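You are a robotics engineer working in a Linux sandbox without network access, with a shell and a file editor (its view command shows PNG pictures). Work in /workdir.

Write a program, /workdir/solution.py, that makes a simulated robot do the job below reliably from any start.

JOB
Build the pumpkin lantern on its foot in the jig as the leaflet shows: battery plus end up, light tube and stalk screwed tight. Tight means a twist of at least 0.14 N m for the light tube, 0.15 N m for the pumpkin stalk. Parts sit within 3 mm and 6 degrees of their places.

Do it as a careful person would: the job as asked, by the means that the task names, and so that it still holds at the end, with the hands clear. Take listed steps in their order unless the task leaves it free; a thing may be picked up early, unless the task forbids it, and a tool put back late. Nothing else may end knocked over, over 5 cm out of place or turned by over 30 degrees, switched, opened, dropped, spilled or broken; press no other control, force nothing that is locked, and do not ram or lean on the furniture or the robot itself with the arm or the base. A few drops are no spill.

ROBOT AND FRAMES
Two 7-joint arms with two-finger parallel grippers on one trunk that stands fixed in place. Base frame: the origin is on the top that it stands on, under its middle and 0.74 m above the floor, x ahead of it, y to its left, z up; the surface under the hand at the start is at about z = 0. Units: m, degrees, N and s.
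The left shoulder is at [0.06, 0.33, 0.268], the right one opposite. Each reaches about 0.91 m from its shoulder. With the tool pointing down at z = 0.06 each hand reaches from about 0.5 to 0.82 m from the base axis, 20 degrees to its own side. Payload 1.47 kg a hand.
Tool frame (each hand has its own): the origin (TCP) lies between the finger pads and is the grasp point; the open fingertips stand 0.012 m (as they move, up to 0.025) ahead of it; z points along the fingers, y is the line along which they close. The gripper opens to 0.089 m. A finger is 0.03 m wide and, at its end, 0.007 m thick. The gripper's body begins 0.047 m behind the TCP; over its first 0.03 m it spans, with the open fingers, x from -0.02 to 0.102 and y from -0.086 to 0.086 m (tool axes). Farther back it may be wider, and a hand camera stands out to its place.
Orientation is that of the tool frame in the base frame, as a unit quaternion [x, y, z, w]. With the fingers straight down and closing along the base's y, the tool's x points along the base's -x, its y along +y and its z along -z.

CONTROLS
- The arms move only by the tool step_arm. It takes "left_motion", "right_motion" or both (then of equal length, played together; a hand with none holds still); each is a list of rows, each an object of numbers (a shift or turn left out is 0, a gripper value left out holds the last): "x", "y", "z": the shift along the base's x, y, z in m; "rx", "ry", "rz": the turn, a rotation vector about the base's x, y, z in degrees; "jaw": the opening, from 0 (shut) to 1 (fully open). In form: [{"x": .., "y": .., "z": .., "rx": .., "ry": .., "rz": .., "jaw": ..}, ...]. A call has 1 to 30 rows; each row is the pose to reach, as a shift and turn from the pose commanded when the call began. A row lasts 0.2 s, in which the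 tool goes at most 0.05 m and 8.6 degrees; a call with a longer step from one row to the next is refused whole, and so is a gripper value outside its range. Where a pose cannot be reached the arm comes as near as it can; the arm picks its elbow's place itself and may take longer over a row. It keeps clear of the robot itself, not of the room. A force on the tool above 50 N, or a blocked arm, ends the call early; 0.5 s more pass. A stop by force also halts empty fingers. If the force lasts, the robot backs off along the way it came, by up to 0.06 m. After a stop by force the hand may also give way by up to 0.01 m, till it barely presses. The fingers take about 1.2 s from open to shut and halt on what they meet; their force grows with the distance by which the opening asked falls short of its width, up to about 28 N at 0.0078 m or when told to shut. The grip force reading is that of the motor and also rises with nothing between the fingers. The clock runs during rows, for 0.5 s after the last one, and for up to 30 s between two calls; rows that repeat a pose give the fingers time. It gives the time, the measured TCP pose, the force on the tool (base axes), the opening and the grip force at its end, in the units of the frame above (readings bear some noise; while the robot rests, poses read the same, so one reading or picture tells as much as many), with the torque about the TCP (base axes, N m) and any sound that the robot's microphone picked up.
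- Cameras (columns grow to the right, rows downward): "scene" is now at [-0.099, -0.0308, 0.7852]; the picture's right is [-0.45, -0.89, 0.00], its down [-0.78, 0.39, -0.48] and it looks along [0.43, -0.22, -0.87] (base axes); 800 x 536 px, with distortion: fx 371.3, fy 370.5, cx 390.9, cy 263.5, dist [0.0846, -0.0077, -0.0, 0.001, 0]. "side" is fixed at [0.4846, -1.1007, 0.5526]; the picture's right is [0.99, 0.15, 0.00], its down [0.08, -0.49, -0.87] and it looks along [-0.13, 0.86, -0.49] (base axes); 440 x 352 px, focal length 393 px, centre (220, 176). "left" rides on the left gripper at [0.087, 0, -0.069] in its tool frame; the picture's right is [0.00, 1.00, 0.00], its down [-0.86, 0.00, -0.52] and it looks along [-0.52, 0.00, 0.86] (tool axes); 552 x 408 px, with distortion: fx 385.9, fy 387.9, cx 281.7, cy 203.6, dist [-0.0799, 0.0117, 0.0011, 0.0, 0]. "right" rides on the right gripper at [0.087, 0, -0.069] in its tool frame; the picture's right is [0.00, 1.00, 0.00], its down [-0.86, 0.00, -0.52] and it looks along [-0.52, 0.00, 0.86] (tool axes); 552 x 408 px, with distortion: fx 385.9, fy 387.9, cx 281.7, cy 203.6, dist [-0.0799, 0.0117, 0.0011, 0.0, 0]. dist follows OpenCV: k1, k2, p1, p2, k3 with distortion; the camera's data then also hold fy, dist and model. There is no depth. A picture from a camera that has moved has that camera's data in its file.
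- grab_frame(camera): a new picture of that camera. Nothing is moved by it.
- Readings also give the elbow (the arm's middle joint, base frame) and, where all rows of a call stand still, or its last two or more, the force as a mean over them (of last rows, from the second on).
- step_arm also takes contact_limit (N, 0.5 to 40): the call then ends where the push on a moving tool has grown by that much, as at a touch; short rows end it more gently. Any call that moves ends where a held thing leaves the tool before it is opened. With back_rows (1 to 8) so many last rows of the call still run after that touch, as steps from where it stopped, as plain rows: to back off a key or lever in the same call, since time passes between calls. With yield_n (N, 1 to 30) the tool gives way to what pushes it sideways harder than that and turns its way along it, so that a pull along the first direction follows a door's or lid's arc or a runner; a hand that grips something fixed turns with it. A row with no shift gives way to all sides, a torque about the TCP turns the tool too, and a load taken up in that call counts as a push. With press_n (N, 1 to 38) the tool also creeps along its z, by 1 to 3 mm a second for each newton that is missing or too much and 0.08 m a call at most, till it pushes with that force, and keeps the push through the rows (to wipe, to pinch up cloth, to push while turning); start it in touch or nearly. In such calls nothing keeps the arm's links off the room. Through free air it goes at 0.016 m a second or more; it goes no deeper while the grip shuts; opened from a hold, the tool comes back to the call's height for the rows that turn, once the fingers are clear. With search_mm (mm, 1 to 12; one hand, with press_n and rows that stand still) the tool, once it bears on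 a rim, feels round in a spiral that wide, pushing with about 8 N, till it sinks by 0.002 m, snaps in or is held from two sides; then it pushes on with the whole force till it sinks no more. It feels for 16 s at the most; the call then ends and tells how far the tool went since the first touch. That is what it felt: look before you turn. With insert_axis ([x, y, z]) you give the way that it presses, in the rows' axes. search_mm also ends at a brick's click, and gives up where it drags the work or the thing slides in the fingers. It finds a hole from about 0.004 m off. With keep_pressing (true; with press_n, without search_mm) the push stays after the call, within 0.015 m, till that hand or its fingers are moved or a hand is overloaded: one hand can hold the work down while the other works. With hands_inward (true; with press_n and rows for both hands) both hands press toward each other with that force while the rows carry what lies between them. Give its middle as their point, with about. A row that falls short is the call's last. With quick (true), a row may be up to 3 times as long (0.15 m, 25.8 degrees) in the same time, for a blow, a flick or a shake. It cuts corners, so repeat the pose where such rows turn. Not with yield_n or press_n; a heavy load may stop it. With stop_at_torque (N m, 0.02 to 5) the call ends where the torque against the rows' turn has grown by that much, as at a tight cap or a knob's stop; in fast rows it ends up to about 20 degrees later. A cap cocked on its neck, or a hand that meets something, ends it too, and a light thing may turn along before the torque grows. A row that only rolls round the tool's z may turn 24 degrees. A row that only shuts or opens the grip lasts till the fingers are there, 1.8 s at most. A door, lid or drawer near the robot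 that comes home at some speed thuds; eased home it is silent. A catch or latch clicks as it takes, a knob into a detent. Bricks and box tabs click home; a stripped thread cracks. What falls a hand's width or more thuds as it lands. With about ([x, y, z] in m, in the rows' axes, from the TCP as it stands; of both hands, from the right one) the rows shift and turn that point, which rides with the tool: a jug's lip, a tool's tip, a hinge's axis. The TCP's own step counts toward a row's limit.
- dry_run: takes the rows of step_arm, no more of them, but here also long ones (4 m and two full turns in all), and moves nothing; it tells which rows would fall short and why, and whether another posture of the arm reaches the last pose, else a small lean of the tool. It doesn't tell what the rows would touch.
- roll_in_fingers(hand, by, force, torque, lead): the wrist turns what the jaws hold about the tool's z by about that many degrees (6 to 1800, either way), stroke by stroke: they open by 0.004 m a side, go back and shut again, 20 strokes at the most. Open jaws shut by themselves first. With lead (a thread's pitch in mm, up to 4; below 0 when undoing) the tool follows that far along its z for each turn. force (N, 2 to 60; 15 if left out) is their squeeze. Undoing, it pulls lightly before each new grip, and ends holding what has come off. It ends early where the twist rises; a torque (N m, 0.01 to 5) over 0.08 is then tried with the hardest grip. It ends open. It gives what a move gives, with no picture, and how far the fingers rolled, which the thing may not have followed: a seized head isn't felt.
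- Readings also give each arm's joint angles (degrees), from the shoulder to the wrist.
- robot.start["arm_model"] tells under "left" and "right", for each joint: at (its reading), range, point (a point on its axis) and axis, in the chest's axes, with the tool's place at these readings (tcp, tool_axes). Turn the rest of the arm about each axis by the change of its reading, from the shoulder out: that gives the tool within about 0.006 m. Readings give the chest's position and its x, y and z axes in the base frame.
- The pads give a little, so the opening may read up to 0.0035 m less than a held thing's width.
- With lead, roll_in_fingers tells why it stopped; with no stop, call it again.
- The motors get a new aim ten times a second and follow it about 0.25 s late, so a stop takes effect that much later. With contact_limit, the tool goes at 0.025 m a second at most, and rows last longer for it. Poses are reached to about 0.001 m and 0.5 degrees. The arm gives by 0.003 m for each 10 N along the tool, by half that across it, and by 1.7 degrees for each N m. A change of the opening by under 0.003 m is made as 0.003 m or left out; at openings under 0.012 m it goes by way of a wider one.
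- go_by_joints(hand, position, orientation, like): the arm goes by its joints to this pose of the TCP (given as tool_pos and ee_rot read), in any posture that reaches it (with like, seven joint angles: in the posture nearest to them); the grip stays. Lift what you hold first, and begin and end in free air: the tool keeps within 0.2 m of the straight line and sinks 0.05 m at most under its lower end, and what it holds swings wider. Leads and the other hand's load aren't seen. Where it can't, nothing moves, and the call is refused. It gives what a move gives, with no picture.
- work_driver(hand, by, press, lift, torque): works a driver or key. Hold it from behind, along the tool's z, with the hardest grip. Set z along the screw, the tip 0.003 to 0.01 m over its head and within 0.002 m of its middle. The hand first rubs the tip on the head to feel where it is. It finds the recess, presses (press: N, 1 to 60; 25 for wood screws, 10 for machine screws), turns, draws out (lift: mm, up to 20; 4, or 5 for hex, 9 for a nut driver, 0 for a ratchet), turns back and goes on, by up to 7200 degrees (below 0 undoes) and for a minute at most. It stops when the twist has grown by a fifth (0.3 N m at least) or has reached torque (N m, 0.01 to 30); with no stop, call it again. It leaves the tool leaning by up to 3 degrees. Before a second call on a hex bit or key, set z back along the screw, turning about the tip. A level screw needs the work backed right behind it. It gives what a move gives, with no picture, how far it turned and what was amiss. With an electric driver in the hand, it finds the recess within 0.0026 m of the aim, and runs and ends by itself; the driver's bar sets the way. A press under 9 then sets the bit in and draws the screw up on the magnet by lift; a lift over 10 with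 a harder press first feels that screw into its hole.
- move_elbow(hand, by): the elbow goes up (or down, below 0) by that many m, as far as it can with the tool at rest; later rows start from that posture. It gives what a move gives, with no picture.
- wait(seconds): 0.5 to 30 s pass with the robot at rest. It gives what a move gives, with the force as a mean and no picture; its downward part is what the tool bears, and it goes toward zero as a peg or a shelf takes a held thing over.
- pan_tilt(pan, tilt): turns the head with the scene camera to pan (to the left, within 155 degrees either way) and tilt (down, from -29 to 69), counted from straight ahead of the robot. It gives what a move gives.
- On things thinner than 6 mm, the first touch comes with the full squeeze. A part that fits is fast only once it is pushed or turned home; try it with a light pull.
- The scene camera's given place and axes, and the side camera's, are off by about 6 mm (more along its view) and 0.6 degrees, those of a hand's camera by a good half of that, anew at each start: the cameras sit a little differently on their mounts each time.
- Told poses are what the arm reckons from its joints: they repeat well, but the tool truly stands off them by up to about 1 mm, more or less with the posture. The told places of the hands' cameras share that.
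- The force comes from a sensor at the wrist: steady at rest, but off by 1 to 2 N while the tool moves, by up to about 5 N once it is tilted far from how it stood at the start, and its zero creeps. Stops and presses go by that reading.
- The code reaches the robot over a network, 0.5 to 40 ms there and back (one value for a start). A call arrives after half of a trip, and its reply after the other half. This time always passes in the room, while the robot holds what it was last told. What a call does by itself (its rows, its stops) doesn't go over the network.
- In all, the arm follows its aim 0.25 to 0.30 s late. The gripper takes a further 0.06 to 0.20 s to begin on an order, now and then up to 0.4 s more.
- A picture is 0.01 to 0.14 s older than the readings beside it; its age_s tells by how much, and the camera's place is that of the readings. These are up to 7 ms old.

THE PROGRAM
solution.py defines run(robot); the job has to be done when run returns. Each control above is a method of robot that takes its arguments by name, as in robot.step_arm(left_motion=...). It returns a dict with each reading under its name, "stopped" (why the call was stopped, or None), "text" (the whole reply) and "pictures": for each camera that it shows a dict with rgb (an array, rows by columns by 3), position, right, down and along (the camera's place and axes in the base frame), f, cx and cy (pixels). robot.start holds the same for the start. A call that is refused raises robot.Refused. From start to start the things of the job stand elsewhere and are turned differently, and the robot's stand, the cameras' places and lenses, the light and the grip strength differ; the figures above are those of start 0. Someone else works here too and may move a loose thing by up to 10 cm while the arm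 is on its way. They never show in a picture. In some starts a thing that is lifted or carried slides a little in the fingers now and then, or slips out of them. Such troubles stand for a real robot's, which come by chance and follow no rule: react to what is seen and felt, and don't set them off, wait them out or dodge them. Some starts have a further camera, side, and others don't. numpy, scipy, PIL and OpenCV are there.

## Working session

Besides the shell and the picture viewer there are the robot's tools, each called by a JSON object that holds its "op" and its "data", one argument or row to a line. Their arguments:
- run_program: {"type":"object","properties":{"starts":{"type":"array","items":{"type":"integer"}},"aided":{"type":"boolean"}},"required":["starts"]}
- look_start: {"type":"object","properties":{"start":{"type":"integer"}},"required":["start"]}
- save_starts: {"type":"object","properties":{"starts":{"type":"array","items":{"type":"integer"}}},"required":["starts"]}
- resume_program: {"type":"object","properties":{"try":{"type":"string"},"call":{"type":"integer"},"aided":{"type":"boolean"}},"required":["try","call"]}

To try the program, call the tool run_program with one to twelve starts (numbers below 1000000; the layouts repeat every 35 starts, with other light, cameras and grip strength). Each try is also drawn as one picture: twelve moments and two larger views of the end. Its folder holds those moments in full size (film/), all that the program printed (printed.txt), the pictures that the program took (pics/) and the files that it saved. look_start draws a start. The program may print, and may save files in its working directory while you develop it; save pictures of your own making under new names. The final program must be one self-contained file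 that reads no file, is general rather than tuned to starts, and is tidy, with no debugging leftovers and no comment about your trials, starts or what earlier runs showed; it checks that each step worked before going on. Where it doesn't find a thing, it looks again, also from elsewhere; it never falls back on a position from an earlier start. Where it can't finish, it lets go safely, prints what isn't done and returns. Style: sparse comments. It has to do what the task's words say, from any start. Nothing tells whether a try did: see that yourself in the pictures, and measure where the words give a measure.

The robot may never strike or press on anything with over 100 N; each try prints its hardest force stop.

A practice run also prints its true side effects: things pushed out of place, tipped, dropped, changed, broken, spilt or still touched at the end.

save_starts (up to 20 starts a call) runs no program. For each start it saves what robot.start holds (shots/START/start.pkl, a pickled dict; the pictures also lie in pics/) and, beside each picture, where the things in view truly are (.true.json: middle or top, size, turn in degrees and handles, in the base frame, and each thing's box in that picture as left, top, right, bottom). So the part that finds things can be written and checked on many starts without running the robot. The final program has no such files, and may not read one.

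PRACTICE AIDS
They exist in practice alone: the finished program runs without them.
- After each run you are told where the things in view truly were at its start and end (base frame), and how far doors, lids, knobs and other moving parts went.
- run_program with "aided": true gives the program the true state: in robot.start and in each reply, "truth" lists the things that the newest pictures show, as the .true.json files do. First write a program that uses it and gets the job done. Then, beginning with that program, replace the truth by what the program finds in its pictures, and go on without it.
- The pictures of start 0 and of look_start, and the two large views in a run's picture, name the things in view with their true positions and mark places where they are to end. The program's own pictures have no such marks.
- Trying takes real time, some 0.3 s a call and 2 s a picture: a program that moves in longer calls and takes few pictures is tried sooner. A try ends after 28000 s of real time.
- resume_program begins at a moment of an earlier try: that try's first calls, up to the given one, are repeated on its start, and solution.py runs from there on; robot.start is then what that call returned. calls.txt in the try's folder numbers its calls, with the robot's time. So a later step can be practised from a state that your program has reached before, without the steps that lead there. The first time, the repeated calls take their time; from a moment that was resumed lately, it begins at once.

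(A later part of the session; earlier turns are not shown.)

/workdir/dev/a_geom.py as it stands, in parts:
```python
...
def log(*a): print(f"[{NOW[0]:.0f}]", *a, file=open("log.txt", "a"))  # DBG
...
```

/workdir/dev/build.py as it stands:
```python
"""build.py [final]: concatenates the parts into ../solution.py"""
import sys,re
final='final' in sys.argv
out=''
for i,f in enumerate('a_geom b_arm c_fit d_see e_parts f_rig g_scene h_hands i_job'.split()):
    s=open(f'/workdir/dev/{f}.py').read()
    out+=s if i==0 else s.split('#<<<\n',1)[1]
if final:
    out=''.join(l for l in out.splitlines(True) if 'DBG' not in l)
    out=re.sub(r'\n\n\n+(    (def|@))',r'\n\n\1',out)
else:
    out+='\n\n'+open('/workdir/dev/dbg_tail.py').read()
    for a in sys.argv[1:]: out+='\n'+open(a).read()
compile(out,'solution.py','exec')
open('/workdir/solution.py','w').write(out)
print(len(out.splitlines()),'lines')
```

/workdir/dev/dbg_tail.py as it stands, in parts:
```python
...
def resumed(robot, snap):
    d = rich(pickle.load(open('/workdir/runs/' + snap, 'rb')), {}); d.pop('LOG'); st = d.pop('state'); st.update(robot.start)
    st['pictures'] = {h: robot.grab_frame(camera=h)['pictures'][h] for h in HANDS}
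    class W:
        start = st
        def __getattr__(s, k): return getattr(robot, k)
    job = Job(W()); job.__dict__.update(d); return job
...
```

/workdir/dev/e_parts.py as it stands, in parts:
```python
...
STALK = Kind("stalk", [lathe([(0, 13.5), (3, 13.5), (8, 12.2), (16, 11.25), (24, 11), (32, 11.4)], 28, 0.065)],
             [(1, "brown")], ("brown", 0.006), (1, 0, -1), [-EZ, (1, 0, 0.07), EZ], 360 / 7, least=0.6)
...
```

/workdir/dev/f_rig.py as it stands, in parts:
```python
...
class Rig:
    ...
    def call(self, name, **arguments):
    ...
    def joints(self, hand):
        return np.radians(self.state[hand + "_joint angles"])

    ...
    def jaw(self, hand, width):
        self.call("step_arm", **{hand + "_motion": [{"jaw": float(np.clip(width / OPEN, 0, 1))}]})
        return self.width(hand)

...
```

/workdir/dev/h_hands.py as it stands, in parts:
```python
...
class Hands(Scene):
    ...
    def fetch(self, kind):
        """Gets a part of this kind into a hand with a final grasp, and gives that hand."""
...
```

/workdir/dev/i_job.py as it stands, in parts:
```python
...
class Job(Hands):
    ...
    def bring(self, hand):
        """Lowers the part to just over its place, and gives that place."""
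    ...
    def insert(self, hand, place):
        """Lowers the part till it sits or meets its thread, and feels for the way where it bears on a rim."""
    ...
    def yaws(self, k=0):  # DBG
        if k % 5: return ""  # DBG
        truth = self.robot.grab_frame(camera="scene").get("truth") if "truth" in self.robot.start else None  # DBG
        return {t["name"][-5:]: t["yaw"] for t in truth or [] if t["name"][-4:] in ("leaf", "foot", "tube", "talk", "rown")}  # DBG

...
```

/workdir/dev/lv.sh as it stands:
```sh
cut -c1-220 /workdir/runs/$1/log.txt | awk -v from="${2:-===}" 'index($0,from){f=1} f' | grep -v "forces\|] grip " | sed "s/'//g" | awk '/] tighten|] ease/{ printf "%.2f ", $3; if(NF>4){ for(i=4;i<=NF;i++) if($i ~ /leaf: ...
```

{"op": "run_program", "data": {
  "starts": [15,18,19,21,22,23,13,33],
  "aided": true
}}

```text
start 15: the program ran to its end; ended at 1074 s after 555 calls; force stops 0; side effects: none; picture: runs/044_start15/film.png
truly, at the start (base frame, m): battery middle [0.476, 0.13, 0.025], turned -128.0 degrees; pumpkin lobe middle [0.484, -0.063, 0.019], turned -111.0 degrees; pumpkin lobe middle [0.482, -0.133, 0.019], turned 152.0 degrees; pumpkin lobe middle [0.292, 0.258, 0.019], turned 79.0 degrees; pumpkin lobe middle [0.235, -0.151, 0.019], turned -155.0 degrees; pumpkin lobe middle [0.155, -0.028, 0.019], turned -126.0 degrees; pumpkin lobe middle [0.246, -0.475, 0.019], turned -144.0 degrees; pumpkin crown middle [0.182, 0.046, 0.012], turned -4.0 degrees; pumpkin leaf middle [0.378, -0.54, 0.004], turned 148.0 degrees; light tube middle [0.322, -0.213, 0.016], turned 47.0 degrees; pumpkin stalk middle [0.517, -0.408, 0.016], turned 100.0 degrees; lantern leaflet middle [0.665, -0.057, 0.133], turned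 -90.0 degrees; lantern foot middle [0.33, -0.1, 0.016], turned -90.0 degrees
truly, at the end (base frame, m): battery middle [0.329, -0.1, 0.029], turned -167.0 degrees; pumpkin lobe middle [0.328, -0.146, 0.06], turned -92.0 degrees; pumpkin lobe middle [0.371, -0.078, 0.06], turned 28.0 degrees; pumpkin lobe middle [0.289, -0.122, 0.06], turned -152.0 degrees; pumpkin lobe middle [0.332, -0.054, 0.06], turned 88.0 degrees; pumpkin lobe middle [0.369, -0.124, 0.06], turned -32.0 degrees; pumpkin lobe middle [0.291, -0.075, 0.06], turned 148.0 degrees; pumpkin crown middle [0.329, -0.1, 0.119], turned -26.0 degrees; pumpkin leaf middle [0.33, -0.12, 0.135], turned -92.0 degrees; light tube middle [0.33, -0.1, 0.085], turned 62.0 degrees; pumpkin stalk middle [0.33, -0.1, 0.155], turned 139.0 degrees
add: the leaf is not seen in the right hand
add: the leaf is not seen in the right hand
add: the leaf is not seen in the right hand
The lantern is built.

start 18: the program ran to its end; ended at 984 s after 506 calls; force stops 0; side effects: none; picture: runs/044_start18/film.png
truly, at the start (base frame, m): battery middle [0.464, 0.336, 0.025], turned 138.0 degrees; pumpkin lobe middle [0.193, 0.323, 0.019], turned 73.0 degrees; pumpkin lobe middle [0.392, 0.452, 0.019], turned -145.0 degrees; pumpkin lobe middle [0.157, 0.491, 0.019], turned -177.0 degrees; pumpkin lobe middle [0.272, -0.074, 0.019], turned 136.0 degrees; pumpkin lobe middle [0.549, -0.188, 0.019], turned 45.0 degrees; pumpkin lobe middle [0.271, 0.292, 0.019], turned 50.0 degrees; pumpkin crown middle [0.44, 0.65, 0.012], turned -154.0 degrees; pumpkin leaf middle [0.395, 0.099, 0.004], turned -39.0 degrees; light tube middle [0.345, -0.165, 0.016], turned 0.0 degrees; pumpkin stalk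 middle [0.439, -0.09, 0.016], turned 142.0 degrees; lantern leaflet middle [0.653, 0.295, 0.133], turned -92.0 degrees; lantern foot middle [0.33, 0.2, 0.016], turned -90.0 degrees
truly, at the end (base frame, m): battery middle [0.33, 0.2, 0.029], turned 98.0 degrees; pumpkin lobe middle [0.37, 0.175, 0.06], turned -32.0 degrees; pumpkin lobe middle [0.329, 0.154, 0.06], turned -92.0 degrees; pumpkin lobe middle [0.289, 0.178, 0.06], turned -152.0 degrees; pumpkin lobe middle [0.332, 0.246, 0.06], turned 88.0 degrees; pumpkin lobe middle [0.291, 0.224, 0.06], turned 149.0 degrees; pumpkin lobe middle [0.371, 0.222, 0.06], turned 28.0 degrees; pumpkin crown middle [0.331, 0.2, 0.119], turned 179.0 degrees; pumpkin leaf middle [0.33, 0.179, 0.135], turned -91.0 degrees; light tube middle [0.33, 0.2, 0.085], turned 178.0 degrees; pumpkin stalk middle [0.33, 0.2, 0.155], turned 106.0 degrees; lantern leaflet middle [0.653, 0.295, 0.133], turned -92.0 degrees; lantern foot middle [0.33, 0.2, 0.016], turned -92.0 degrees
The lantern is built.

start 19: the program ran to its end; ended at 928 s after 481 calls; force stops 0; side effects: none; picture: runs/044_start19/film.png
truly, at the start (base frame, m): battery middle [0.099, 0.128, 0.025], turned 164.0 degrees; pumpkin lobe middle [0.185, -0.031, 0.019], turned 6.0 degrees; pumpkin lobe middle [0.252, -0.297, 0.019], turned 67.0 degrees; pumpkin lobe middle [0.312, -0.089, 0.019], turned -64.0 degrees; pumpkin lobe middle [0.411, -0.511, 0.019], turned 26.0 degrees; pumpkin lobe middle [0.598, -0.354, 0.019], turned 28.0 degrees; pumpkin lobe middle [0.372, -0.058, 0.019], turned -144.0 degrees; pumpkin crown middle [0.175, 0.089, 0.012], turned 138.0 degrees; pumpkin leaf middle [0.506, -0.424, 0.004], turned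 169.0 degrees; light tube middle [0.5, -0.214, 0.016], turned -53.0 degrees; pumpkin stalk middle [0.728, -0.367, 0.016], turned 178.0 degrees; lantern leaflet middle [0.558, 0.06, 0.133], turned -54.0 degrees; lantern foot middle [0.375, -0.191, 0.016], turned -45.0 degrees
truly, at the end (base frame, m): battery middle [0.375, -0.192, 0.029], turned 131.0 degrees; pumpkin lobe middle [0.33, -0.202, 0.06], turned -167.0 degrees; pumpkin lobe middle [0.361, -0.235, 0.06], turned -107.0 degrees; pumpkin lobe middle [0.388, -0.147, 0.06], turned 74.0 degrees; pumpkin lobe middle [0.343, -0.158, 0.06], turned 134.0 degrees; pumpkin lobe middle [0.42, -0.181, 0.06], turned 13.0 degrees; pumpkin lobe middle [0.407, -0.225, 0.06], turned -47.0 degrees; pumpkin crown middle [0.375, -0.192, 0.119], turned 120.0 degrees; pumpkin leaf middle [0.389, -0.205, 0.135], turned -47.0 degrees; light tube middle [0.375, -0.191, 0.085], turned -172.0 degrees; pumpkin stalk middle [0.375, -0.191, 0.155], turned -171.0 degrees; lantern leaflet middle [0.558, 0.06, 0.133], turned -54.0 degrees
The lantern is built.

start 21: the program ran to its end; ended at 978 s after 489 calls; force stops 0; side effects: none; picture: runs/044_start21/film.png
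truly, at the start (base frame, m): battery middle [0.283, -0.15, 0.025], turned -9.0 degrees; pumpkin lobe middle [0.243, -0.36, 0.019], turned -160.0 degrees; pumpkin lobe middle [0.376, -0.016, 0.019], turned 59.0 degrees; pumpkin lobe middle [0.474, -0.236, 0.019], turned 6.0 degrees; pumpkin lobe middle [0.388, -0.388, 0.019], turned 87.0 degrees; pumpkin lobe middle [0.602, -0.448, 0.019], turned -176.0 degrees; pumpkin lobe middle [0.672, -0.23, 0.019], turned -28.0 degrees; pumpkin crown middle [0.073, 0.102, 0.012], turned 177.0 degrees; pumpkin leaf middle [0.369, -0.323, 0.004], turned -141.0 degrees; light tube middle [0.458, -0.451, 0.016], turned -155.0 degrees; pumpkin stalk middle [0.771, -0.331, 0.016], turned 49.0 degrees; lantern leaflet middle [0.522, 0.064, 0.133], turned -46.0 degrees; lantern foot middle [0.375, -0.191, 0.016], turned -45.0 degrees
truly, at the end (base frame, m): battery middle [0.375, -0.19, 0.029], turned -1.0 degrees; pumpkin lobe middle [0.42, -0.181, 0.06], turned 13.0 degrees; pumpkin lobe middle [0.406, -0.225, 0.06], turned -47.0 degrees; pumpkin lobe middle [0.388, -0.147, 0.06], turned 73.0 degrees; pumpkin lobe middle [0.343, -0.157, 0.06], turned 133.0 degrees; pumpkin lobe middle [0.361, -0.235, 0.06], turned -107.0 degrees; pumpkin lobe middle [0.329, -0.201, 0.06], turned -167.0 degrees; pumpkin crown middle [0.374, -0.192, 0.119], turned 140.0 degrees; pumpkin leaf middle [0.389, -0.205, 0.135], turned -47.0 degrees; light tube middle [0.375, -0.191, 0.085], turned -175.0 degrees; pumpkin stalk middle [0.375, -0.191, 0.155], turned 47.0 degrees; lantern leaflet middle [0.522, 0.064, 0.133], turned -46.0 degrees; lantern foot middle [0.375, -0.191, 0.016], turned -47.0 degrees
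The lantern is built.

start 22: the program ran to its end; ended at 947 s after 486 calls; force stops 0; side effects: none; picture: runs/044_start22/film.png
truly, at the start (base frame, m): battery middle [0.142, 0.096, 0.025], turned -60.0 degrees; pumpkin lobe middle [0.37, 0.236, 0.019], turned 110.0 degrees; pumpkin lobe middle [0.312, 0.366, 0.019], turned 10.0 degrees; pumpkin lobe middle [0.425, -0.139, 0.019], turned 91.0 degrees; pumpkin lobe middle [0.182, -0.167, 0.019], turned 107.0 degrees; pumpkin lobe middle [0.187, -0.338, 0.019], turned -70.0 degrees; pumpkin lobe middle [0.32, -0.141, 0.019], turned -172.0 degrees; pumpkin crown middle [0.503, 0.272, 0.012], turned -28.0 degrees; pumpkin leaf middle [0.436, -0.284, 0.004], turned -176.0 degrees; light tube middle [0.295, -0.38, 0.016], turned -178.0 degrees; pumpkin stalk middle [0.402, -0.371, 0.016], turned -163.0 degrees; lantern leaflet middle [0.584, -0.028, 0.133], turned -89.0 degrees; lantern foot middle [0.28, -0.05, 0.016], turned -90.0 degrees
truly, at the end (base frame, m): battery middle [0.28, -0.05, 0.029], turned -86.0 degrees; pumpkin lobe middle [0.279, -0.096, 0.06], turned -91.0 degrees; pumpkin lobe middle [0.239, -0.072, 0.06], turned -152.0 degrees; pumpkin lobe middle [0.282, -0.003, 0.06], turned 88.0 degrees; pumpkin lobe middle [0.319, -0.074, 0.06], turned -31.0 degrees; pumpkin lobe middle [0.241, -0.025, 0.06], turned 148.0 degrees; pumpkin lobe middle [0.32, -0.028, 0.06], turned 28.0 degrees; pumpkin crown middle [0.28, -0.049, 0.119], turned -105.0 degrees; pumpkin leaf middle [0.28, -0.07, 0.135], turned -92.0 degrees; light tube middle [0.28, -0.05, 0.085], turned 58.0 degrees; pumpkin stalk middle [0.28, -0.05, 0.155], turned -113.0 degrees
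The lantern is built.

start 23: the program ran to its end; ended at 1083 s after 564 calls; force stops 0; side effects: none; picture: runs/044_start23/film.png
truly, at the start (base frame, m): battery middle [0.588, 0.453, 0.025], turned -152.0 degrees; pumpkin lobe middle [0.53, 0.374, 0.019], turned -45.0 degrees; pumpkin lobe middle [0.401, 0.319, 0.019], turned -100.0 degrees; pumpkin lobe middle [0.661, 0.246, 0.019], turned 153.0 degrees; pumpkin lobe middle [0.502, 0.196, 0.019], turned 114.0 degrees; pumpkin lobe middle [0.196, 0.003, 0.019], turned 136.0 degrees; pumpkin lobe middle [0.225, 0.257, 0.019], turned -107.0 degrees; pumpkin crown middle [0.788, 0.392, 0.012], turned 101.0 degrees; pumpkin leaf middle [0.455, 0.081, 0.004], turned 36.0 degrees; light tube middle [0.3, 0.355, 0.016], turned 90.0 degrees; pumpkin stalk middle [0.265, -0.068, 0.016], turned -21.0 degrees; lantern leaflet middle [0.599, -0.04, 0.133], turned -135.0 degrees; lantern foot middle [0.375, 0.191, 0.016], turned -135.0 degrees
truly, at the end (base frame, m): battery middle [0.374, 0.191, 0.029], turned -160.0 degrees; pumpkin lobe middle [0.341, 0.159, 0.06], turned -137.0 degrees; pumpkin lobe middle [0.385, 0.146, 0.06], turned -77.0 degrees; pumpkin lobe middle [0.409, 0.223, 0.06], turned 43.0 degrees; pumpkin lobe middle [0.419, 0.177, 0.06], turned -17.0 degrees; pumpkin lobe middle [0.365, 0.236, 0.06], turned 103.0 degrees; pumpkin lobe middle [0.331, 0.204, 0.06], turned 163.0 degrees; pumpkin crown middle [0.375, 0.191, 0.119], turned 111.0 degrees; pumpkin leaf middle [0.361, 0.176, 0.135], turned -136.0 degrees; light tube middle [0.375, 0.191, 0.085], turned -20.0 degrees; pumpkin stalk middle [0.375, 0.191, 0.155], turned -68.0 degrees; lantern leaflet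 middle [0.599, -0.04, 0.133], turned -135.0 degrees
add: the lobe does not go into its place
add: the lobe is not seen in the right hand
add: the lobe is not seen in the right hand
add: the lobe has slid in the right hand
The lantern is built.

start 13: the program ran to its end; ended at 1030 s after 509 calls; force stops 0; side effects: none; picture: runs/044_start13/film.png
truly, at the start (base frame, m): battery middle [0.286, 0.168, 0.025], turned 159.0 degrees; pumpkin lobe middle [0.136, -0.127, 0.019], turned -130.0 degrees; pumpkin lobe middle [0.436, 0.193, 0.019], turned -134.0 degrees; pumpkin lobe middle [0.265, 0.336, 0.019], turned -125.0 degrees; pumpkin lobe middle [0.222, -0.355, 0.019], turned -55.0 degrees; pumpkin lobe middle [0.368, -0.21, 0.019], turned 52.0 degrees; pumpkin lobe middle [0.305, -0.348, 0.019], turned 141.0 degrees; pumpkin crown middle [0.478, 0.306, 0.012], turned -16.0 degrees; pumpkin leaf middle [0.379, -0.43, 0.004], turned 178.0 degrees; light tube middle [0.573, -0.462, 0.016], turned -21.0 degrees; pumpkin stalk middle [0.463, -0.127, 0.016], turned 99.0 degrees; lantern leaflet middle [0.631, -0.03, 0.133], turned -93.0 degrees; lantern foot middle [0.33, -0.1, 0.016], turned -90.0 degrees
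truly, at the end (base frame, m): battery middle [0.33, -0.1, 0.029], turned 178.0 degrees; pumpkin lobe middle [0.369, -0.125, 0.06], turned -32.0 degrees; pumpkin lobe middle [0.328, -0.146, 0.06], turned -92.0 degrees; pumpkin lobe middle [0.289, -0.122, 0.06], turned -152.0 degrees; pumpkin lobe middle [0.291, -0.075, 0.06], turned 148.0 degrees; pumpkin lobe middle [0.371, -0.078, 0.06], turned 28.0 degrees; pumpkin lobe middle [0.331, -0.054, 0.06], turned 88.0 degrees; pumpkin crown middle [0.33, -0.1, 0.119], turned -45.0 degrees; pumpkin leaf middle [0.33, -0.12, 0.135], turned -91.0 degrees; light tube middle [0.33, -0.1, 0.085], turned 118.0 degrees; pumpkin stalk middle [0.33, -0.1, 0.155], turned 80.0 degrees
The lantern is built.

start 33: the program ran to its end; ended at 1044 s after 527 calls; force stops 0; side effects: none; picture: runs/044_start33/film.png
truly, at the start (base frame, m): battery middle [0.409, 0.14, 0.025], turned -12.0 degrees; pumpkin lobe middle [0.415, 0.464, 0.019], turned -60.0 degrees; pumpkin lobe middle [0.432, 0.573, 0.019], turned -88.0 degrees; pumpkin lobe middle [0.187, 0.135, 0.019], turned 14.0 degrees; pumpkin lobe middle [0.272, 0.079, 0.019], turned -92.0 degrees; pumpkin lobe middle [0.377, 0.261, 0.019], turned -12.0 degrees; pumpkin lobe middle [0.282, 0.348, 0.019], turned 136.0 degrees; pumpkin crown middle [0.622, 0.44, 0.012], turned 132.0 degrees; pumpkin leaf middle [0.196, -0.11, 0.004], turned 114.0 degrees; light tube middle [0.05, -0.143, 0.016], turned 102.0 degrees; pumpkin stalk middle [0.125, 0.004, 0.016], turned 50.0 degrees; lantern leaflet middle [0.57, 0.035, 0.133], turned -138.0 degrees; lantern foot middle [0.304, 0.191, 0.016], turned -135.0 degrees
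truly, at the end (base frame, m): battery middle [0.304, 0.191, 0.029], turned 2.0 degrees; pumpkin lobe middle [0.26, 0.204, 0.06], turned 163.0 degrees; pumpkin lobe middle [0.294, 0.236, 0.06], turned 103.0 degrees; pumpkin lobe middle [0.338, 0.222, 0.06], turned 43.0 degrees; pumpkin lobe middle [0.348, 0.177, 0.06], turned -17.0 degrees; pumpkin lobe middle [0.315, 0.146, 0.06], turned -77.0 degrees; pumpkin lobe middle [0.27, 0.159, 0.06], turned -137.0 degrees; pumpkin crown middle [0.305, 0.191, 0.119], turned 43.0 degrees; pumpkin leaf middle [0.29, 0.177, 0.135], turned -136.0 degrees; light tube middle [0.304, 0.191, 0.085], turned 51.0 degrees; pumpkin stalk middle [0.304, 0.191, 0.155], turned -37.0 degrees; lantern foot middle [0.304, 0.191, 0.016], turned -137.0 degrees; lantern leaflet middle [0.57, 0.035, 0.133], turned -138.0 degrees
add: the light tube is not where it was
The lantern is built.
```

```bash
cd /workdir; for s in 15 18 19 21 22 23 13 33; do echo "== $s"; sh dev/lv.sh 044_start$s "add [leaf]" 2>/dev/null | grep -v "pick\|held\|roll\|yaws\|review\|=== add\|recentre\|down\|felt\|stopped" | cut -c1-200 | sed 's/{crown.*leaf://; s/tube.*stalk/st/'; done 2>&1 | head -5; for s in 15 18 19 21 22 23 13 33; do echo "== $s"; sh dev/lv.sh 044_start$s "leaf q" | grep -v "pick\|held\|roll\|yaws\|review\|=== add\|recentre\|down\|felt\|stopped" | cut -c1-330 | sed 's/{crown.*leaf://; s/tube.*stalk/st/'; done
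```

```text
== 15
== 18
== 19
== 21
== 22
== 15
[836] leaf q0.85 s1.00 yaw 28.5 [-0.29  1.46 -2.45]  -63.0,  st: 100.0,  foot: -91.0} -91.8
0.08 o-21 e-64 u64 a166 o-91 | 0.31 0.31 0.26 
[1048] proud -0.45298844814323225 True
[1053] leaf q0.95 s0.51 yaw 26.4 [ 0.66  1.08 -0.9 ]  -66.0,  st: 164.0,  foot: -92.0} -91.8
[1064] turned right [ 30.79   0.9  151.61] F [ 2.2 -1.2  0.7] M [0.04 0.08 0.07] 0.032 False []
[1069] leaf q0.95 s0.51 yaw 0.3 [ 1.02  0.82 -1.27]  -92.0,  st: 139.0,  foot: -92.0} -91.8
[1074] cpu 107.281171829 wall 9084.395498037338 1507.6807205677032 MB 263
[1074] TROUBLE run None | 
== 18
[738] leaf q0.71 s1.00 yaw 28.7 [ 0.01  0.91 -1.1 ]  -63.0,  st: 142.0,  foot: -91.0} -91.9
0.04 o-176 e-66 u179 a134 o-91 | 0.19 0.16 0.17 0.16 0.14 o-177 e-68 u178 a132 o-92 | 0.22 0.22 0.26 0.24 0.23 o-178 e-68 u178 a130 o-92 | 0.23 0.21 0.22 0.18 0.14 o-178 e-69 u178 a129 o-92 | 0.15 0.16 0.20 0.22 0.25 o-178 e-70 u178 a128 o-92 | 0.25 
[958] proud -0.7877113358189247 True
[963] leaf q0.91 s0.51 yaw 22.9 [ 0.06  0.45 -0.68]  -70.0,  st: 127.0,  foot: -92.0} -91.9
[973] turned right [ 30.85   0.42 150.97] F [ 2.6 -0.6 -0.1] M [0.01 0.   0.06] 0.032 False []
[978] leaf q0.93 s0.52 yaw 0.8 [ 0.19  0.4  -1.14]  -91.0,  st: 106.0,  foot: -92.0} -91.9
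[984] cpu 82.227851758 wall 9081.919149160385 1444.5983879566193 MB 299
[984] TROUBLE run None | 
== 19
[695] leaf q0.87 s1.00 yaw 25.6 [-0.62  0.8  -2.  ]  -22.0,  st: 178.0,  foot: -46.0} -47.0
0.07 o127 e-27 u-167 a-152 o-46 | 0.20 0.22 0.25 0.30 0.32 o123 e-32 u-172 a-157 o-47 | 
[903] proud -0.33405044905884806 True
[907] leaf q0.95 s0.51 yaw 15.3 [ 0.01  0.83 -1.72]  -32.0,  st: -157.0,  foot: -47.0} -47.0
[917] turned right [ 30.64  -0.06 151.72] F [1.5 2.5 0.2] M [0.01 0.09 0.11] 0.0318 False []
[922] leaf q0.95 s0.51 yaw 0.6 [ 0.14  0.99 -1.52]  -47.0,  st: -171.0,  foot: -47.0} -47.0
[928] cpu 75.485833687 wall 9129.600800991058 1288.6489436626434 MB 243
[928] TROUBLE run None | 
== 21
[725] leaf q0.81 s1.00 yaw 27.4 [-1.19 -0.12 -2.29]  -20.0,  st: 49.0,  foot: -47.0} -46.9
0.04 o145 e-25 u-174 a70 o-45 | 0.22 0.19 0.23 0.28 0.32 o143 e-27 u-176 a67 o-47 | 0.33 
[951] proud -0.3156736907239943 True
[956] leaf q0.89 s0.51 yaw 20.2 [-0.59  0.26 -0.91]  -27.0,  st: 67.0,  foot: -47.0} -46.9
[966] turned right [ 30.61   0.56 151.04] F [ 0.2  0.1 -0.1] M [0.02 0.13 0.13] 0.0321 False []
[971] leaf q0.93 s0.50 yaw 0.3 [-0.83  0.55 -1.38]  -47.0,  st: 47.0,  foot: -47.0} -46.9
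[978] cpu 85.034009989 wall 9134.930215835571 1382.217845439911 MB 288
[978] TROUBLE run None | 
== 22
[720] leaf q0.87 s1.00 yaw 28.3 [ 0.15  1.19 -1.89]  -64.0,  st: -163.0,  foot: -92.0} -91.8
0.04 o-100 e-66 u60 a-86 o-90 | 0.19 0.31 0.30 0.31 
[922] proud -0.3139313965724033 True
[927] leaf q0.93 s0.50 yaw 22.9 [-0.25  1.34 -1.26]  -69.0,  st: -91.0,  foot: -92.0} -91.8
[937] turned right [ 30.94   0.13 152.54] F [ 2.4  0.4 -0.5] M [0.09 0.07 0.09] 0.032 False []
[942] leaf q0.95 s0.50 yaw 0.1 [ 0.42  1.24 -1.56]  -92.0,  st: -113.0,  foot: -92.0} -91.8
[948] cpu 75.822003427 wall 9123.91351222992 1297.292119026184 MB 248
[948] TROUBLE run None | 
== 23
[838] leaf q0.90 s1.00 yaw 25.8 [ 0.31 -0.44 -1.21]  -111.0,  st: -21.0,  foot: -136.0} -137.2
0.04 o114 e-120 u-19 a-42 o-136 | 0.12 0.16 0.15 0.16 0.22 o113 e-122 u-20 a-49 o-137 | 0.16 0.25 0.22 0.29 0.31 o112 e-123 u-20 a-55 o-137 | 
[1053] proud -0.3738353565952146 True
[1058] leaf q0.95 s0.52 yaw 14.5 [ 0.38  0.76 -1.43]  -123.0,  st: -54.0,  foot: -137.0} -136.9
[1069] turned right [ 30.43   1.08 152.59] F [ 1.1 -2.8  2.6] M [-0.05  0.05  0.01] 0.032 False []
[1076] leaf q0.92 s0.52 yaw 0.8 [ 1.21 -1.05 -1.72]  -136.0,  st: -68.0,  foot: -137.0} -136.9
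[1083] cpu 95.423507605 wall 9080.084819316864 1533.0072071552277 MB 257
[1083] TROUBLE run None | 
== 13
[776] leaf q0.83 s1.00 yaw 17.5 [-0.73  1.06 -1.97]  -75.0,  st: 99.0,  foot: -89.0} -92.0
[784] turned right [ 27.5   13.82 152.19] F [-0.3  0.3 -0.2] M [-0.05 -0.03  0.  ] 0.0321 False []
[789] leaf q0.86 s1.00 yaw 28.3 [-0.64  1.21 -2.28]  -64.0,  st: 99.0,  foot: -89.0} -92.0
0.02 o-40 e-70 u120 a106 o-91 | 0.18 0.23 0.24 0.27 0.27 o-43 e-73 u118 a99 o-92 | 0.36 
[1004] proud 0.03077671644594049 True
[1009] leaf q0.94 s0.51 yaw 18.7 [ 0.49  0.38 -0.64]  -73.0,  st: 97.0,  foot: -92.0} -92.0
[1019] turned right [ 31.18   0.24 151.39] F [-0.3 -1.2  0. ] M [-0.04 -0.05  0.09] 0.0321 False []
[1025] leaf q0.95 s0.51 yaw 1.0 [ 0.39  0.23 -0.98]  -91.0,  st: 80.0,  foot: -92.0} -92.0
[1030] cpu 90.291001073 wall 9125.486929893494 1434.9959213733673 MB 263
[1030] TROUBLE run None | 
== 33
[791] leaf q0.87 s1.00 yaw 26.3 [-0.54 -0.55 -1.19]  -111.0,  st: 50.0,  foot: -137.0} -137.0
0.20 o51 e-111 u56 a-8 o-137 | 0.16 0.15 0.14 0.11 0.12 o51 e-111 u56 a-8 o-137 | 0.09 0.08 0.08 0.03 0.15 o51 e-111 u56 a-9 o-137 | 0.18 0.19 0.22 0.29 0.32 o45 e-117 u51 a-17 o-137 | 0.36 
[1015] proud -0.31774979800808234 True
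[1019] leaf q0.96 s0.52 yaw 19.5 [ 0.32  0.01 -0.89]  -118.0,  st: -19.0,  foot: -137.0} -137.2
[1031] turned right [ 31.07  -0.05 151.84] F [-1.5 -1.8  0.9] M [ 0.1  -0.08  0.08] 0.032 False []
[1039] leaf q0.95 s0.51 yaw 0.3 [ 0.42 -0.17 -1.76]  -136.0,  st: -37.0,  foot: -137.0} -137.2
[1044] cpu 126.75032417 wall 9086.445436954498 1500.956843137741 MB 272
[1044] TROUBLE run None | 
```

```bash
cd /workdir/dev; cat > /tmp/r.py <<'EOF'
def run(robot):
    job = resumed(robot, '039_start29/step_0700.pkl')
    def spin(degrees, rows):
        job.call("step_arm", **{hand + "_motion": [{"rz": degrees * min(k / (rows - 2), 1)} for k in range(1, rows + 1)]})
        return job.state[hand + "_moment"][2]
    hand = job.fetch(STALK); place = job.bring(hand); job.insert(hand, place)
    log('at engage', job.yaws())
    thing = job.held[hand]; job.held[hand] = None
    tot = 0
    for k in range(4):
        r = job.call('roll_in_fingers', hand=hand, by=min(900, 2100 - tot), force=20, torque=0.07, lead=1.25)
        tot += r['fingers rolled']; log('rolled', tot, r['stopped'], job.yaws())
        if r['stopped'] or tot > 2080: break
    for rnd in range(3):
        job.jaw(hand, 0.037)
        wrist = np.degrees(job.joints(hand)[6]) * job.arms[hand].spin[6] @ job.arms[hand].rest[:3, 2]
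        zero = spin(np.clip(wrist - 30, 0, 130), 14)
        job.jaw(hand, 0)
        for k in range(26):
            job.call('step_arm', **{hand + '_motion': [{'rz': -4.0}]})
            m = job.state[hand + '_moment'][2] - zero
            log('tighten', m, 0, job.yaws())
            if m > 0.45: break
        log('round')
        if m > 0.45: break
    job.jaw(hand, 0.037)
EOF
python3 build.py /tmp/r.py
```

```text
2519 lines
```

{"op": "resume_program", "data": {
  "try": "039_start29",
  "call": 407,
  "aided": true
}}

```text
start 29: the program ran to its end; ended at 961 s after 195 calls; force stops 0; side effects: none; picture: runs/045_start29/film.png
truly, at the start (base frame, m): battery middle [0.371, 0.363, 0.025], turned 173.0 degrees; pumpkin lobe middle [0.499, 0.404, 0.019], turned -41.0 degrees; pumpkin lobe middle [0.197, 0.25, 0.019], turned 31.0 degrees; pumpkin lobe middle [0.66, 0.33, 0.019], turned 168.0 degrees; pumpkin lobe middle [0.526, 0.21, 0.019], turned -27.0 degrees; pumpkin lobe middle [0.416, 0.298, 0.019], turned 96.0 degrees; pumpkin lobe middle [0.284, 0.152, 0.019], turned -124.0 degrees; pumpkin crown middle [0.755, 0.451, 0.012], turned -87.0 degrees; pumpkin leaf middle [0.144, -0.038, 0.004], turned -131.0 degrees; light tube middle [0.353, 0.029, 0.016], turned -121.0 degrees; pumpkin stalk middle [0.407, -0.175, 0.016], turned -9.0 degrees; lantern leaflet middle [0.632, 0.007, 0.133], turned -126.0 degrees; lantern foot middle [0.375, 0.191, 0.016], turned -135.0 degrees
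truly, at the end (base frame, m): battery middle [0.375, 0.191, 0.029], turned 114.0 degrees; pumpkin lobe middle [0.33, 0.205, 0.06], turned 163.0 degrees; pumpkin lobe middle [0.364, 0.236, 0.06], turned 103.0 degrees; pumpkin lobe middle [0.408, 0.223, 0.06], turned 43.0 degrees; pumpkin lobe middle [0.419, 0.178, 0.06], turned -17.0 degrees; pumpkin lobe middle [0.341, 0.16, 0.06], turned -137.0 degrees; pumpkin lobe middle [0.385, 0.146, 0.06], turned -77.0 degrees; pumpkin crown middle [0.374, 0.192, 0.119], turned 153.0 degrees; pumpkin leaf middle [0.144, -0.038, 0.004], turned -131.0 degrees; light tube middle [0.375, 0.191, 0.085], turned 163.0 degrees; pumpkin stalk middle [0.375, 0.191, 0.155], turned 81.0 degrees; lantern foot middle [0.375, 0.191, 0.016], turned -137.0 degrees; lantern leaflet middle [0.632, 0.007, 0.133], turned -126.0 degrees
```

```bash
sh /workdir/dev/lv.sh 045_start29 "at engage" | sed 's/o15[0-9] e-1[0-9]* //g; s/ o-137//g'
```

```text
[730] at engage {crown: 154.0,  leaf: -131.0,  tube: 164.0, stalk: 82.0,  foot: -136.0}
[792] rolled 900.0 None {crown: 153.0,  leaf: -131.0,  tube: 163.0, stalk: -96.0,  foot: -137.0}
[853] rolled 1800.0 None {crown: 153.0,  leaf: -131.0,  tube: 163.0, stalk: 85.0,  foot: -137.0}
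[880] rolled 2100.0 None {crown: 153.0,  leaf: -131.0,  tube: 163.0, stalk: 145.0,  foot: -137.0}
0.02 u163 a142 | 0.02 u163 a138 | 0.02 u163 a133 | 0.02 u163 a129 | 0.03 u163 a125 | 0.03 u163 a121 | 0.02 u163 a117 | 0.03 u163 a113 | 0.02 u163 a109 | 0.05 u163 a106 | 0.07 u163 a101 | 0.10 u163 a98 | 0.12 u163 a93 | 0.15 u163 a90 | 0.20 u163 a86 | 0.19 u163 a82 | 0.34 u163 a80 | 0.29 u163 a80 | 0.25 u163 a80 | 0.16 u163 a80 | 0.14 u163 a80 | 0.25 u163 a80 | 0.32 u163 a80 | 0.30 u163 a80 | 0.23 u163 a80 | 0.22 u163 a80 | 
[907] round
0.34 u163 a80 | 0.30 u163 a80 | 0.26 u163 a80 | 0.20 u163 a80 | 0.15 u163 a80 | 0.17 u163 a80 | 0.26 u163 a80 | 0.32 u163 a80 | 0.26 u163 a80 | 0.23 u163 a80 | 0.18 u163 a80 | 0.15 u163 a80 | 0.26 u163 a80 | 0.32 u163 a80 | 0.28 u163 a80 | 0.26 u163 a80 | 0.20 u163 a80 | 0.17 u163 a80 | 0.20 u163 a80 | 0.27 u163 a80 | 0.32 u163 a80 | 0.27 u163 a80 | 0.20 u163 a80 | 0.19 u163 a80 | 0.16 u163 a80 | 0.26 u163 a80 | 
[934] round
0.31 u163 a80 | 0.29 u163 a80 | 0.25 u163 a80 | 0.19 u163 a80 | 0.14 u163 a80 | 0.20 u163 a80 | 0.27 u163 a80 | 0.32 u163 a80 | 0.28 u163 a80 | 0.22 u163 a80 | 0.15 u163 a80 | 0.16 u163 a80 | 0.26 u163 a80 | 0.34 u163 a80 | 0.30 u163 a80 | 0.23 u163 a80 | 0.22 u163 a80 | 0.13 u163 a80 | 0.22 u163 a80 | 0.31 u163 a80 | 0.32 u163 a80 | 0.23 u163 a80 | 0.22 u163 a80 | 0.17 u163 a80 | 0.18 u163 a80 | 0.24 u163 a80 | 
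[960] round
```

```bash
cd /workdir; grep -n -B8 -A14 "TROUBLE add" runs/044_start15/log.txt | cut -c1-220 | grep -v "forces\|tighten\|] grip" | head -50; echo; grep -B8 -A12 "TROUBLE add" runs/044_start23/log.txt | cut -c1-220 | grep -v "forces\|tighten\|] grip" | head -70
```

```text
91-[722] down left [ 0.12 -0.5  -0.93] F [-0.3 -0.3  0.2] M [ 0.01 -0.05  0.  ] 0.0232 True []
92-[728] yaws [(' leaf', 148.0), (' tube', 63.0), (' foot', -92.0)] -91.9
93-[728] review [('lobe', 1.0), ('battery', 1.0), ('lobe', 1.0), ('lobe', 0.9), ('lobe', 0.86), ('lobe', 0.97), ('lobe', 0.83), ('crown', 0.99)]
94-[728] === add ['leaf'] 2
95-[739] pick leaf right q0.86 d0.9 a0.2 tilt0 w0.022 True [ 0.38 -0.54  0.  ] [ 3.76 15.  ] | err [0.34 1.36 0.09] tilt 0/0
97-[748] held leaf right ['r'] q0.36 s0.61 [ 1.   -1.74  0.48] [-0.12 -1.73 -1.2 ] | err [-2.03  0.81 -0.27] tilt 2/1
98-[756] held leaf right ['r', 'l'] q0.22 s0.32 [ 0.32 -0.76  1.11] [ 0.05 -0.61  0.15] | err [-1.97 -0.4  -1.24] tilt 1/1
99:[756] TROUBLE add the leaf is not seen in the right hand | examine:1866 < bring:2137 < add:2385
100-[756] === add ['leaf'] 1
101-[758] held leaf right ['r'] q0.22 s0.64 [ 0.48 -0.79  1.08] [-0.06 -0.66  0.21] | err [-1.92 -0.27 -1.17] tilt 1/1
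102-[764] held leaf right ['r', 'l'] q0.30 s0.42 [ 2.79 -1.14 -2.06] [0.01 3.28 0.52] | err [-0.7   2.32  1.26] tilt 3/1
103:[764] TROUBLE add the leaf is not seen in the right hand | examine:1866 < bring:2137 < add:2385
104-[764] === add ['leaf'] 1
105-[767] held leaf right ['r'] q0.23 s0.64 [ 0.57 -0.69  1.08] [ 0.04 -0.07  0.48] | err [-1.84 -0.13 -1.3 ] tilt 0/1
106-[774] held leaf right ['r', 'l'] q0.16 s0.32 [ 0.53 -0.48  1.27] [ 0.04 -0.67  0.52] | err [-1.75 -0.35 -1.38] tilt 1/2
107:[774] TROUBLE add the leaf is not seen in the right hand | examine:1866 < bring:2137 < add:2385
108-[774] === add ['leaf'] 1
109-[778] held leaf right ['r'] q0.77 s0.61 [-0.29 -1.44  0.39] [ 0.06  1.43 -0.65] | err [-1.08  2.16 -0.92] tilt 1/2
110-[789] held leaf right ['r', 'l'] q0.29 s0.48 [ 0.47 -0.68  0.62] [ 0.19 -1.41  0.82] | err [-1.26  1.71 -0.69] tilt 1/2
111-[808] pick leaf right q0.81 d0.4 a0.4 tilt0 w0.022 True [ 0.4  -0.41  0.  ] [ 3.64 15.  ] | err [-0.67  2.13  0.12] tilt 0/0
113-[818] held leaf right ['r'] q0.67 s0.82 [ 0.15 -1.45  1.42] [ 0.03 -0.27 -0.2 ] | err [-2.08  0.49 -1.08] tilt 0/0
114-[822] down right [-0.39  0.53 18.43] F [0.6 0.  0.6] M [0.01 0.08 0.01] 0.0216 True []
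115-[828] stopped step_arm stopped in row 5 (right hand): it sank and bears again, or is held from two sides; the commanded pose is now the measured one
116-[828] felt right [-1.25 -1.87 -2.08] F [ 0.3 -0.4  1.8] M [0.03 0.06 0.  ] 0.0216 True ['the right tool went since the first touch: [-0.0032, -0.0002, -0.0204]']
117-[829] down right [-1.39 -1.47 -2.08] F [ 0.1 -0.3  1.7] M [0.04 0.09 0.  ] 0.0216 True []
118-[836] leaf q0.85 s1.00 yaw 28.5 [-0.29  1.46 -2.45] {'crown': -23.0, ' leaf': -63.0, ' tube': 63.0, 'stalk': 100.0, ' foot': -91.0} -91.8
119-[839] yaws [(' leaf', -63.0), (' tube', 63.0), (' foot', -91.0)] -91.8
120-[839] review [('lobe', 0.87), ('crown', 0.98), ('battery', 1.0), ('lobe', 1.0), ('lobe', 0.93), ('lobe', 1.0), ('lobe', 0.96), ('lobe', 0.92), ('leaf', 0.91)]
121-[839] === add ['stalk'] 1

[570] down right [-1.66 -0.41 13.32] F [ 0.  -0.1  0. ] M [ 0.01 -0.01  0.  ] 0.012 True []
[572] down right [ 0.83  1.22 13.91] F [0.2 0.4 0.8] M [ 0.01 -0.02  0.  ] 0.012 True []
[574] down right [-0.73 -0.25 13.96] F [ 0.3 -0.1  0.9] M [0.02 0.   0.  ] 0.012 True []
[577] down right [ 1.43 -0.89 13.54] F [ 0.3 -0.3  0.8] M [-0.01  0.    0.  ] 0.012 True []
[579] down right [-0.56  2.45 13.26] F [ 0.1 -0.2  1.1] M [ 0.   -0.03  0.  ] 0.012 True []
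[581] down right [-1.31 -2.77 12.65] F [0.2 0.  0.5] M [-0.04  0.    0.  ] 0.012 True []
[584] down right [2.81 1.27 5.65] F [0.3 0.  0.5] M [ 0.03 -0.03 -0.01] 0.012 True []
[585] down right [1.47 0.99 4.91] F [ 0.2 -0.1  0.7] M [-0.03  0.03  0.  ] 0.012 True []
[585] TROUBLE add the lobe does not go into its place | insert:2172 < add:2386
[588] === add ['lobe'] 5
[590] held lobe right ['r'] q0.76 s0.61 [0.39 0.06 1.4 ] [ -0.84 -13.61  -0.29] | err [-1.72 -0.86 -3.3 ] tilt 14/167
[598] held lobe right ['r', 'l'] q0.38 s0.81 [-1.7   0.81  8.65] [ -0.45 -14.33   0.22] | err [ -3.5   -3.03 -10.43] tilt 14/167
[598] TROUBLE add the lobe is not seen in the right hand | examine:1866 < bring:2137 < add:2385
[598] === add ['lobe'] 5
[600] held lobe right ['r'] q0.75 s0.57 [ 0.96  0.18 -1.28] [ -0.66 -13.12  -0.21] | err [-1.18 -0.35 -0.88] tilt 13/167
[605] held lobe right ['r', 'l'] q0.40 s0.83 [0.13 0.16 7.21] [ -0.57 -15.09  -0.35] | err [-2.96 -1.98 -8.67] tilt 15/167
[605] TROUBLE add the lobe is not seen in the right hand | examine:1866 < bring:2137 < add:2385
[605] === add ['lobe'] 5
[619] held lobe right ['l', 'r'] q0.64 s0.82 [ 2.56  0.67 -2.02] [ -0.31 -13.79  -0.32] | err [-0.26  0.17  0.51] tilt 76/104
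[619] TROUBLE add the lobe has slid in the right hand | hand_over:1929 < fetch:2080 < add:2382
[619] === add ['lobe'] 5
[625] held lobe right ['l', 'r'] q0.86 s0.79 [0.07 0.16 0.29] [ 0.25 -0.44  0.13] | err [-0.14  0.01 -0.17] tilt 82/97
[641] held lobe left ['l'] q0.84 s0.76 [-0.71  0.21  1.19] [-0.44 -0.47  0.17] | err [ 0.38  1.08 -2.01] tilt 179/1
[650] down left [0.53 0.98 0.91] F [ 0.1 -0.1  0.7] M [ 0.06 -0.02  0.01] 0.012 True []
[652] === add ['lobe'] 5
[662] pick lobe left q0.91 d0.8 a0.9 tilt11 w0.012 False [0.53 0.38 0.02] [11.07 15.  ] | err [-0.69  1.5   1.3 ] tilt 101/79
[677] held lobe left ['r', 'l'] q0.85 s0.86 [0.24 0.68 1.34] [ 0.1  -0.61  0.22] | err [-1.09  0.32 -1.6 ] tilt 134/46
```

```bash
cd /workdir; ls; ls dev; wc -l dev/[a-i]_*.py; ls runs | tail -20; cat dev/build.py
```

```text
bak
dev
pics
runs
shots
solution.py
start0
tab.py
tab2.py
__pycache__
a_geom.py
b_arm.py
build.py
c_fit.py
d_see.py
data.py
dbg_tail.py
devkit.py
drive.py
e_parts.py
ed.py
ex.py
f_rig.py
fit_fingers.py
fit_lobe.py
fit_parts.py
fit_rest.py
g_scene.py
h_hands.py
i_job.py
last.py
lobeP.npy
lv.sh
mont.py
off.py
old_job.txt
stress.py
t_cal.py
t_chain.py
t_col.py
t_cover.py
t_det.py
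t_dim.py
t_fp.py
t_ik.py
t_kin.py
t_lf.py
t_ov.py
t_ov2.py
t_plan.py
t_scene.py
truth.py
v_dist.py
v_last.py
v_log.py
v_miss.py
v_parts.py
v_post.py
v_tmp.py
v_tmp2.py
wood.npy
world.py
   132 dev/a_geom.py
   276 dev/b_arm.py
   122 dev/c_fit.py
   222 dev/d_see.py
   295 dev/e_parts.py
   188 dev/f_rig.py
   311 dev/g_scene.py
   552 dev/h_hands.py
   353 dev/i_job.py
  2451 total
039_start25
039_start27
039_start28
039_start29
039_start30
039_start31
039_start32
040_start29
041_start29
042_start29
043_start29
044_start13
044_start15
044_start18
044_start19
044_start21
044_start22
044_start23
044_start33
045_start29
"""build.py [final]: concatenates the parts into ../solution.py"""
import sys,re
final='final' in sys.argv
out=''
for i,f in enumerate('a_geom b_arm c_fit d_see e_parts f_rig g_scene h_hands i_job'.split()):
    s=open(f'/workdir/dev/{f}.py').read()
    out+=s if i==0 else s.split('#<<<\n',1)[1]
if final:
    out=''.join(l for l in out.splitlines(True) if 'DBG' not in l)
    out=re.sub(r'\n\n\n+(    (def|@))',r'\n\n\1',out)
else:
    out+='\n\n'+open('/workdir/dev/dbg_tail.py').read()
    for a in sys.argv[1:]: out+='\n'+open(a).read()
compile(out,'solution.py','exec')
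open('/workdir/solution.py','w').write(out)
print(len(out.splitlines()),'lines')
```

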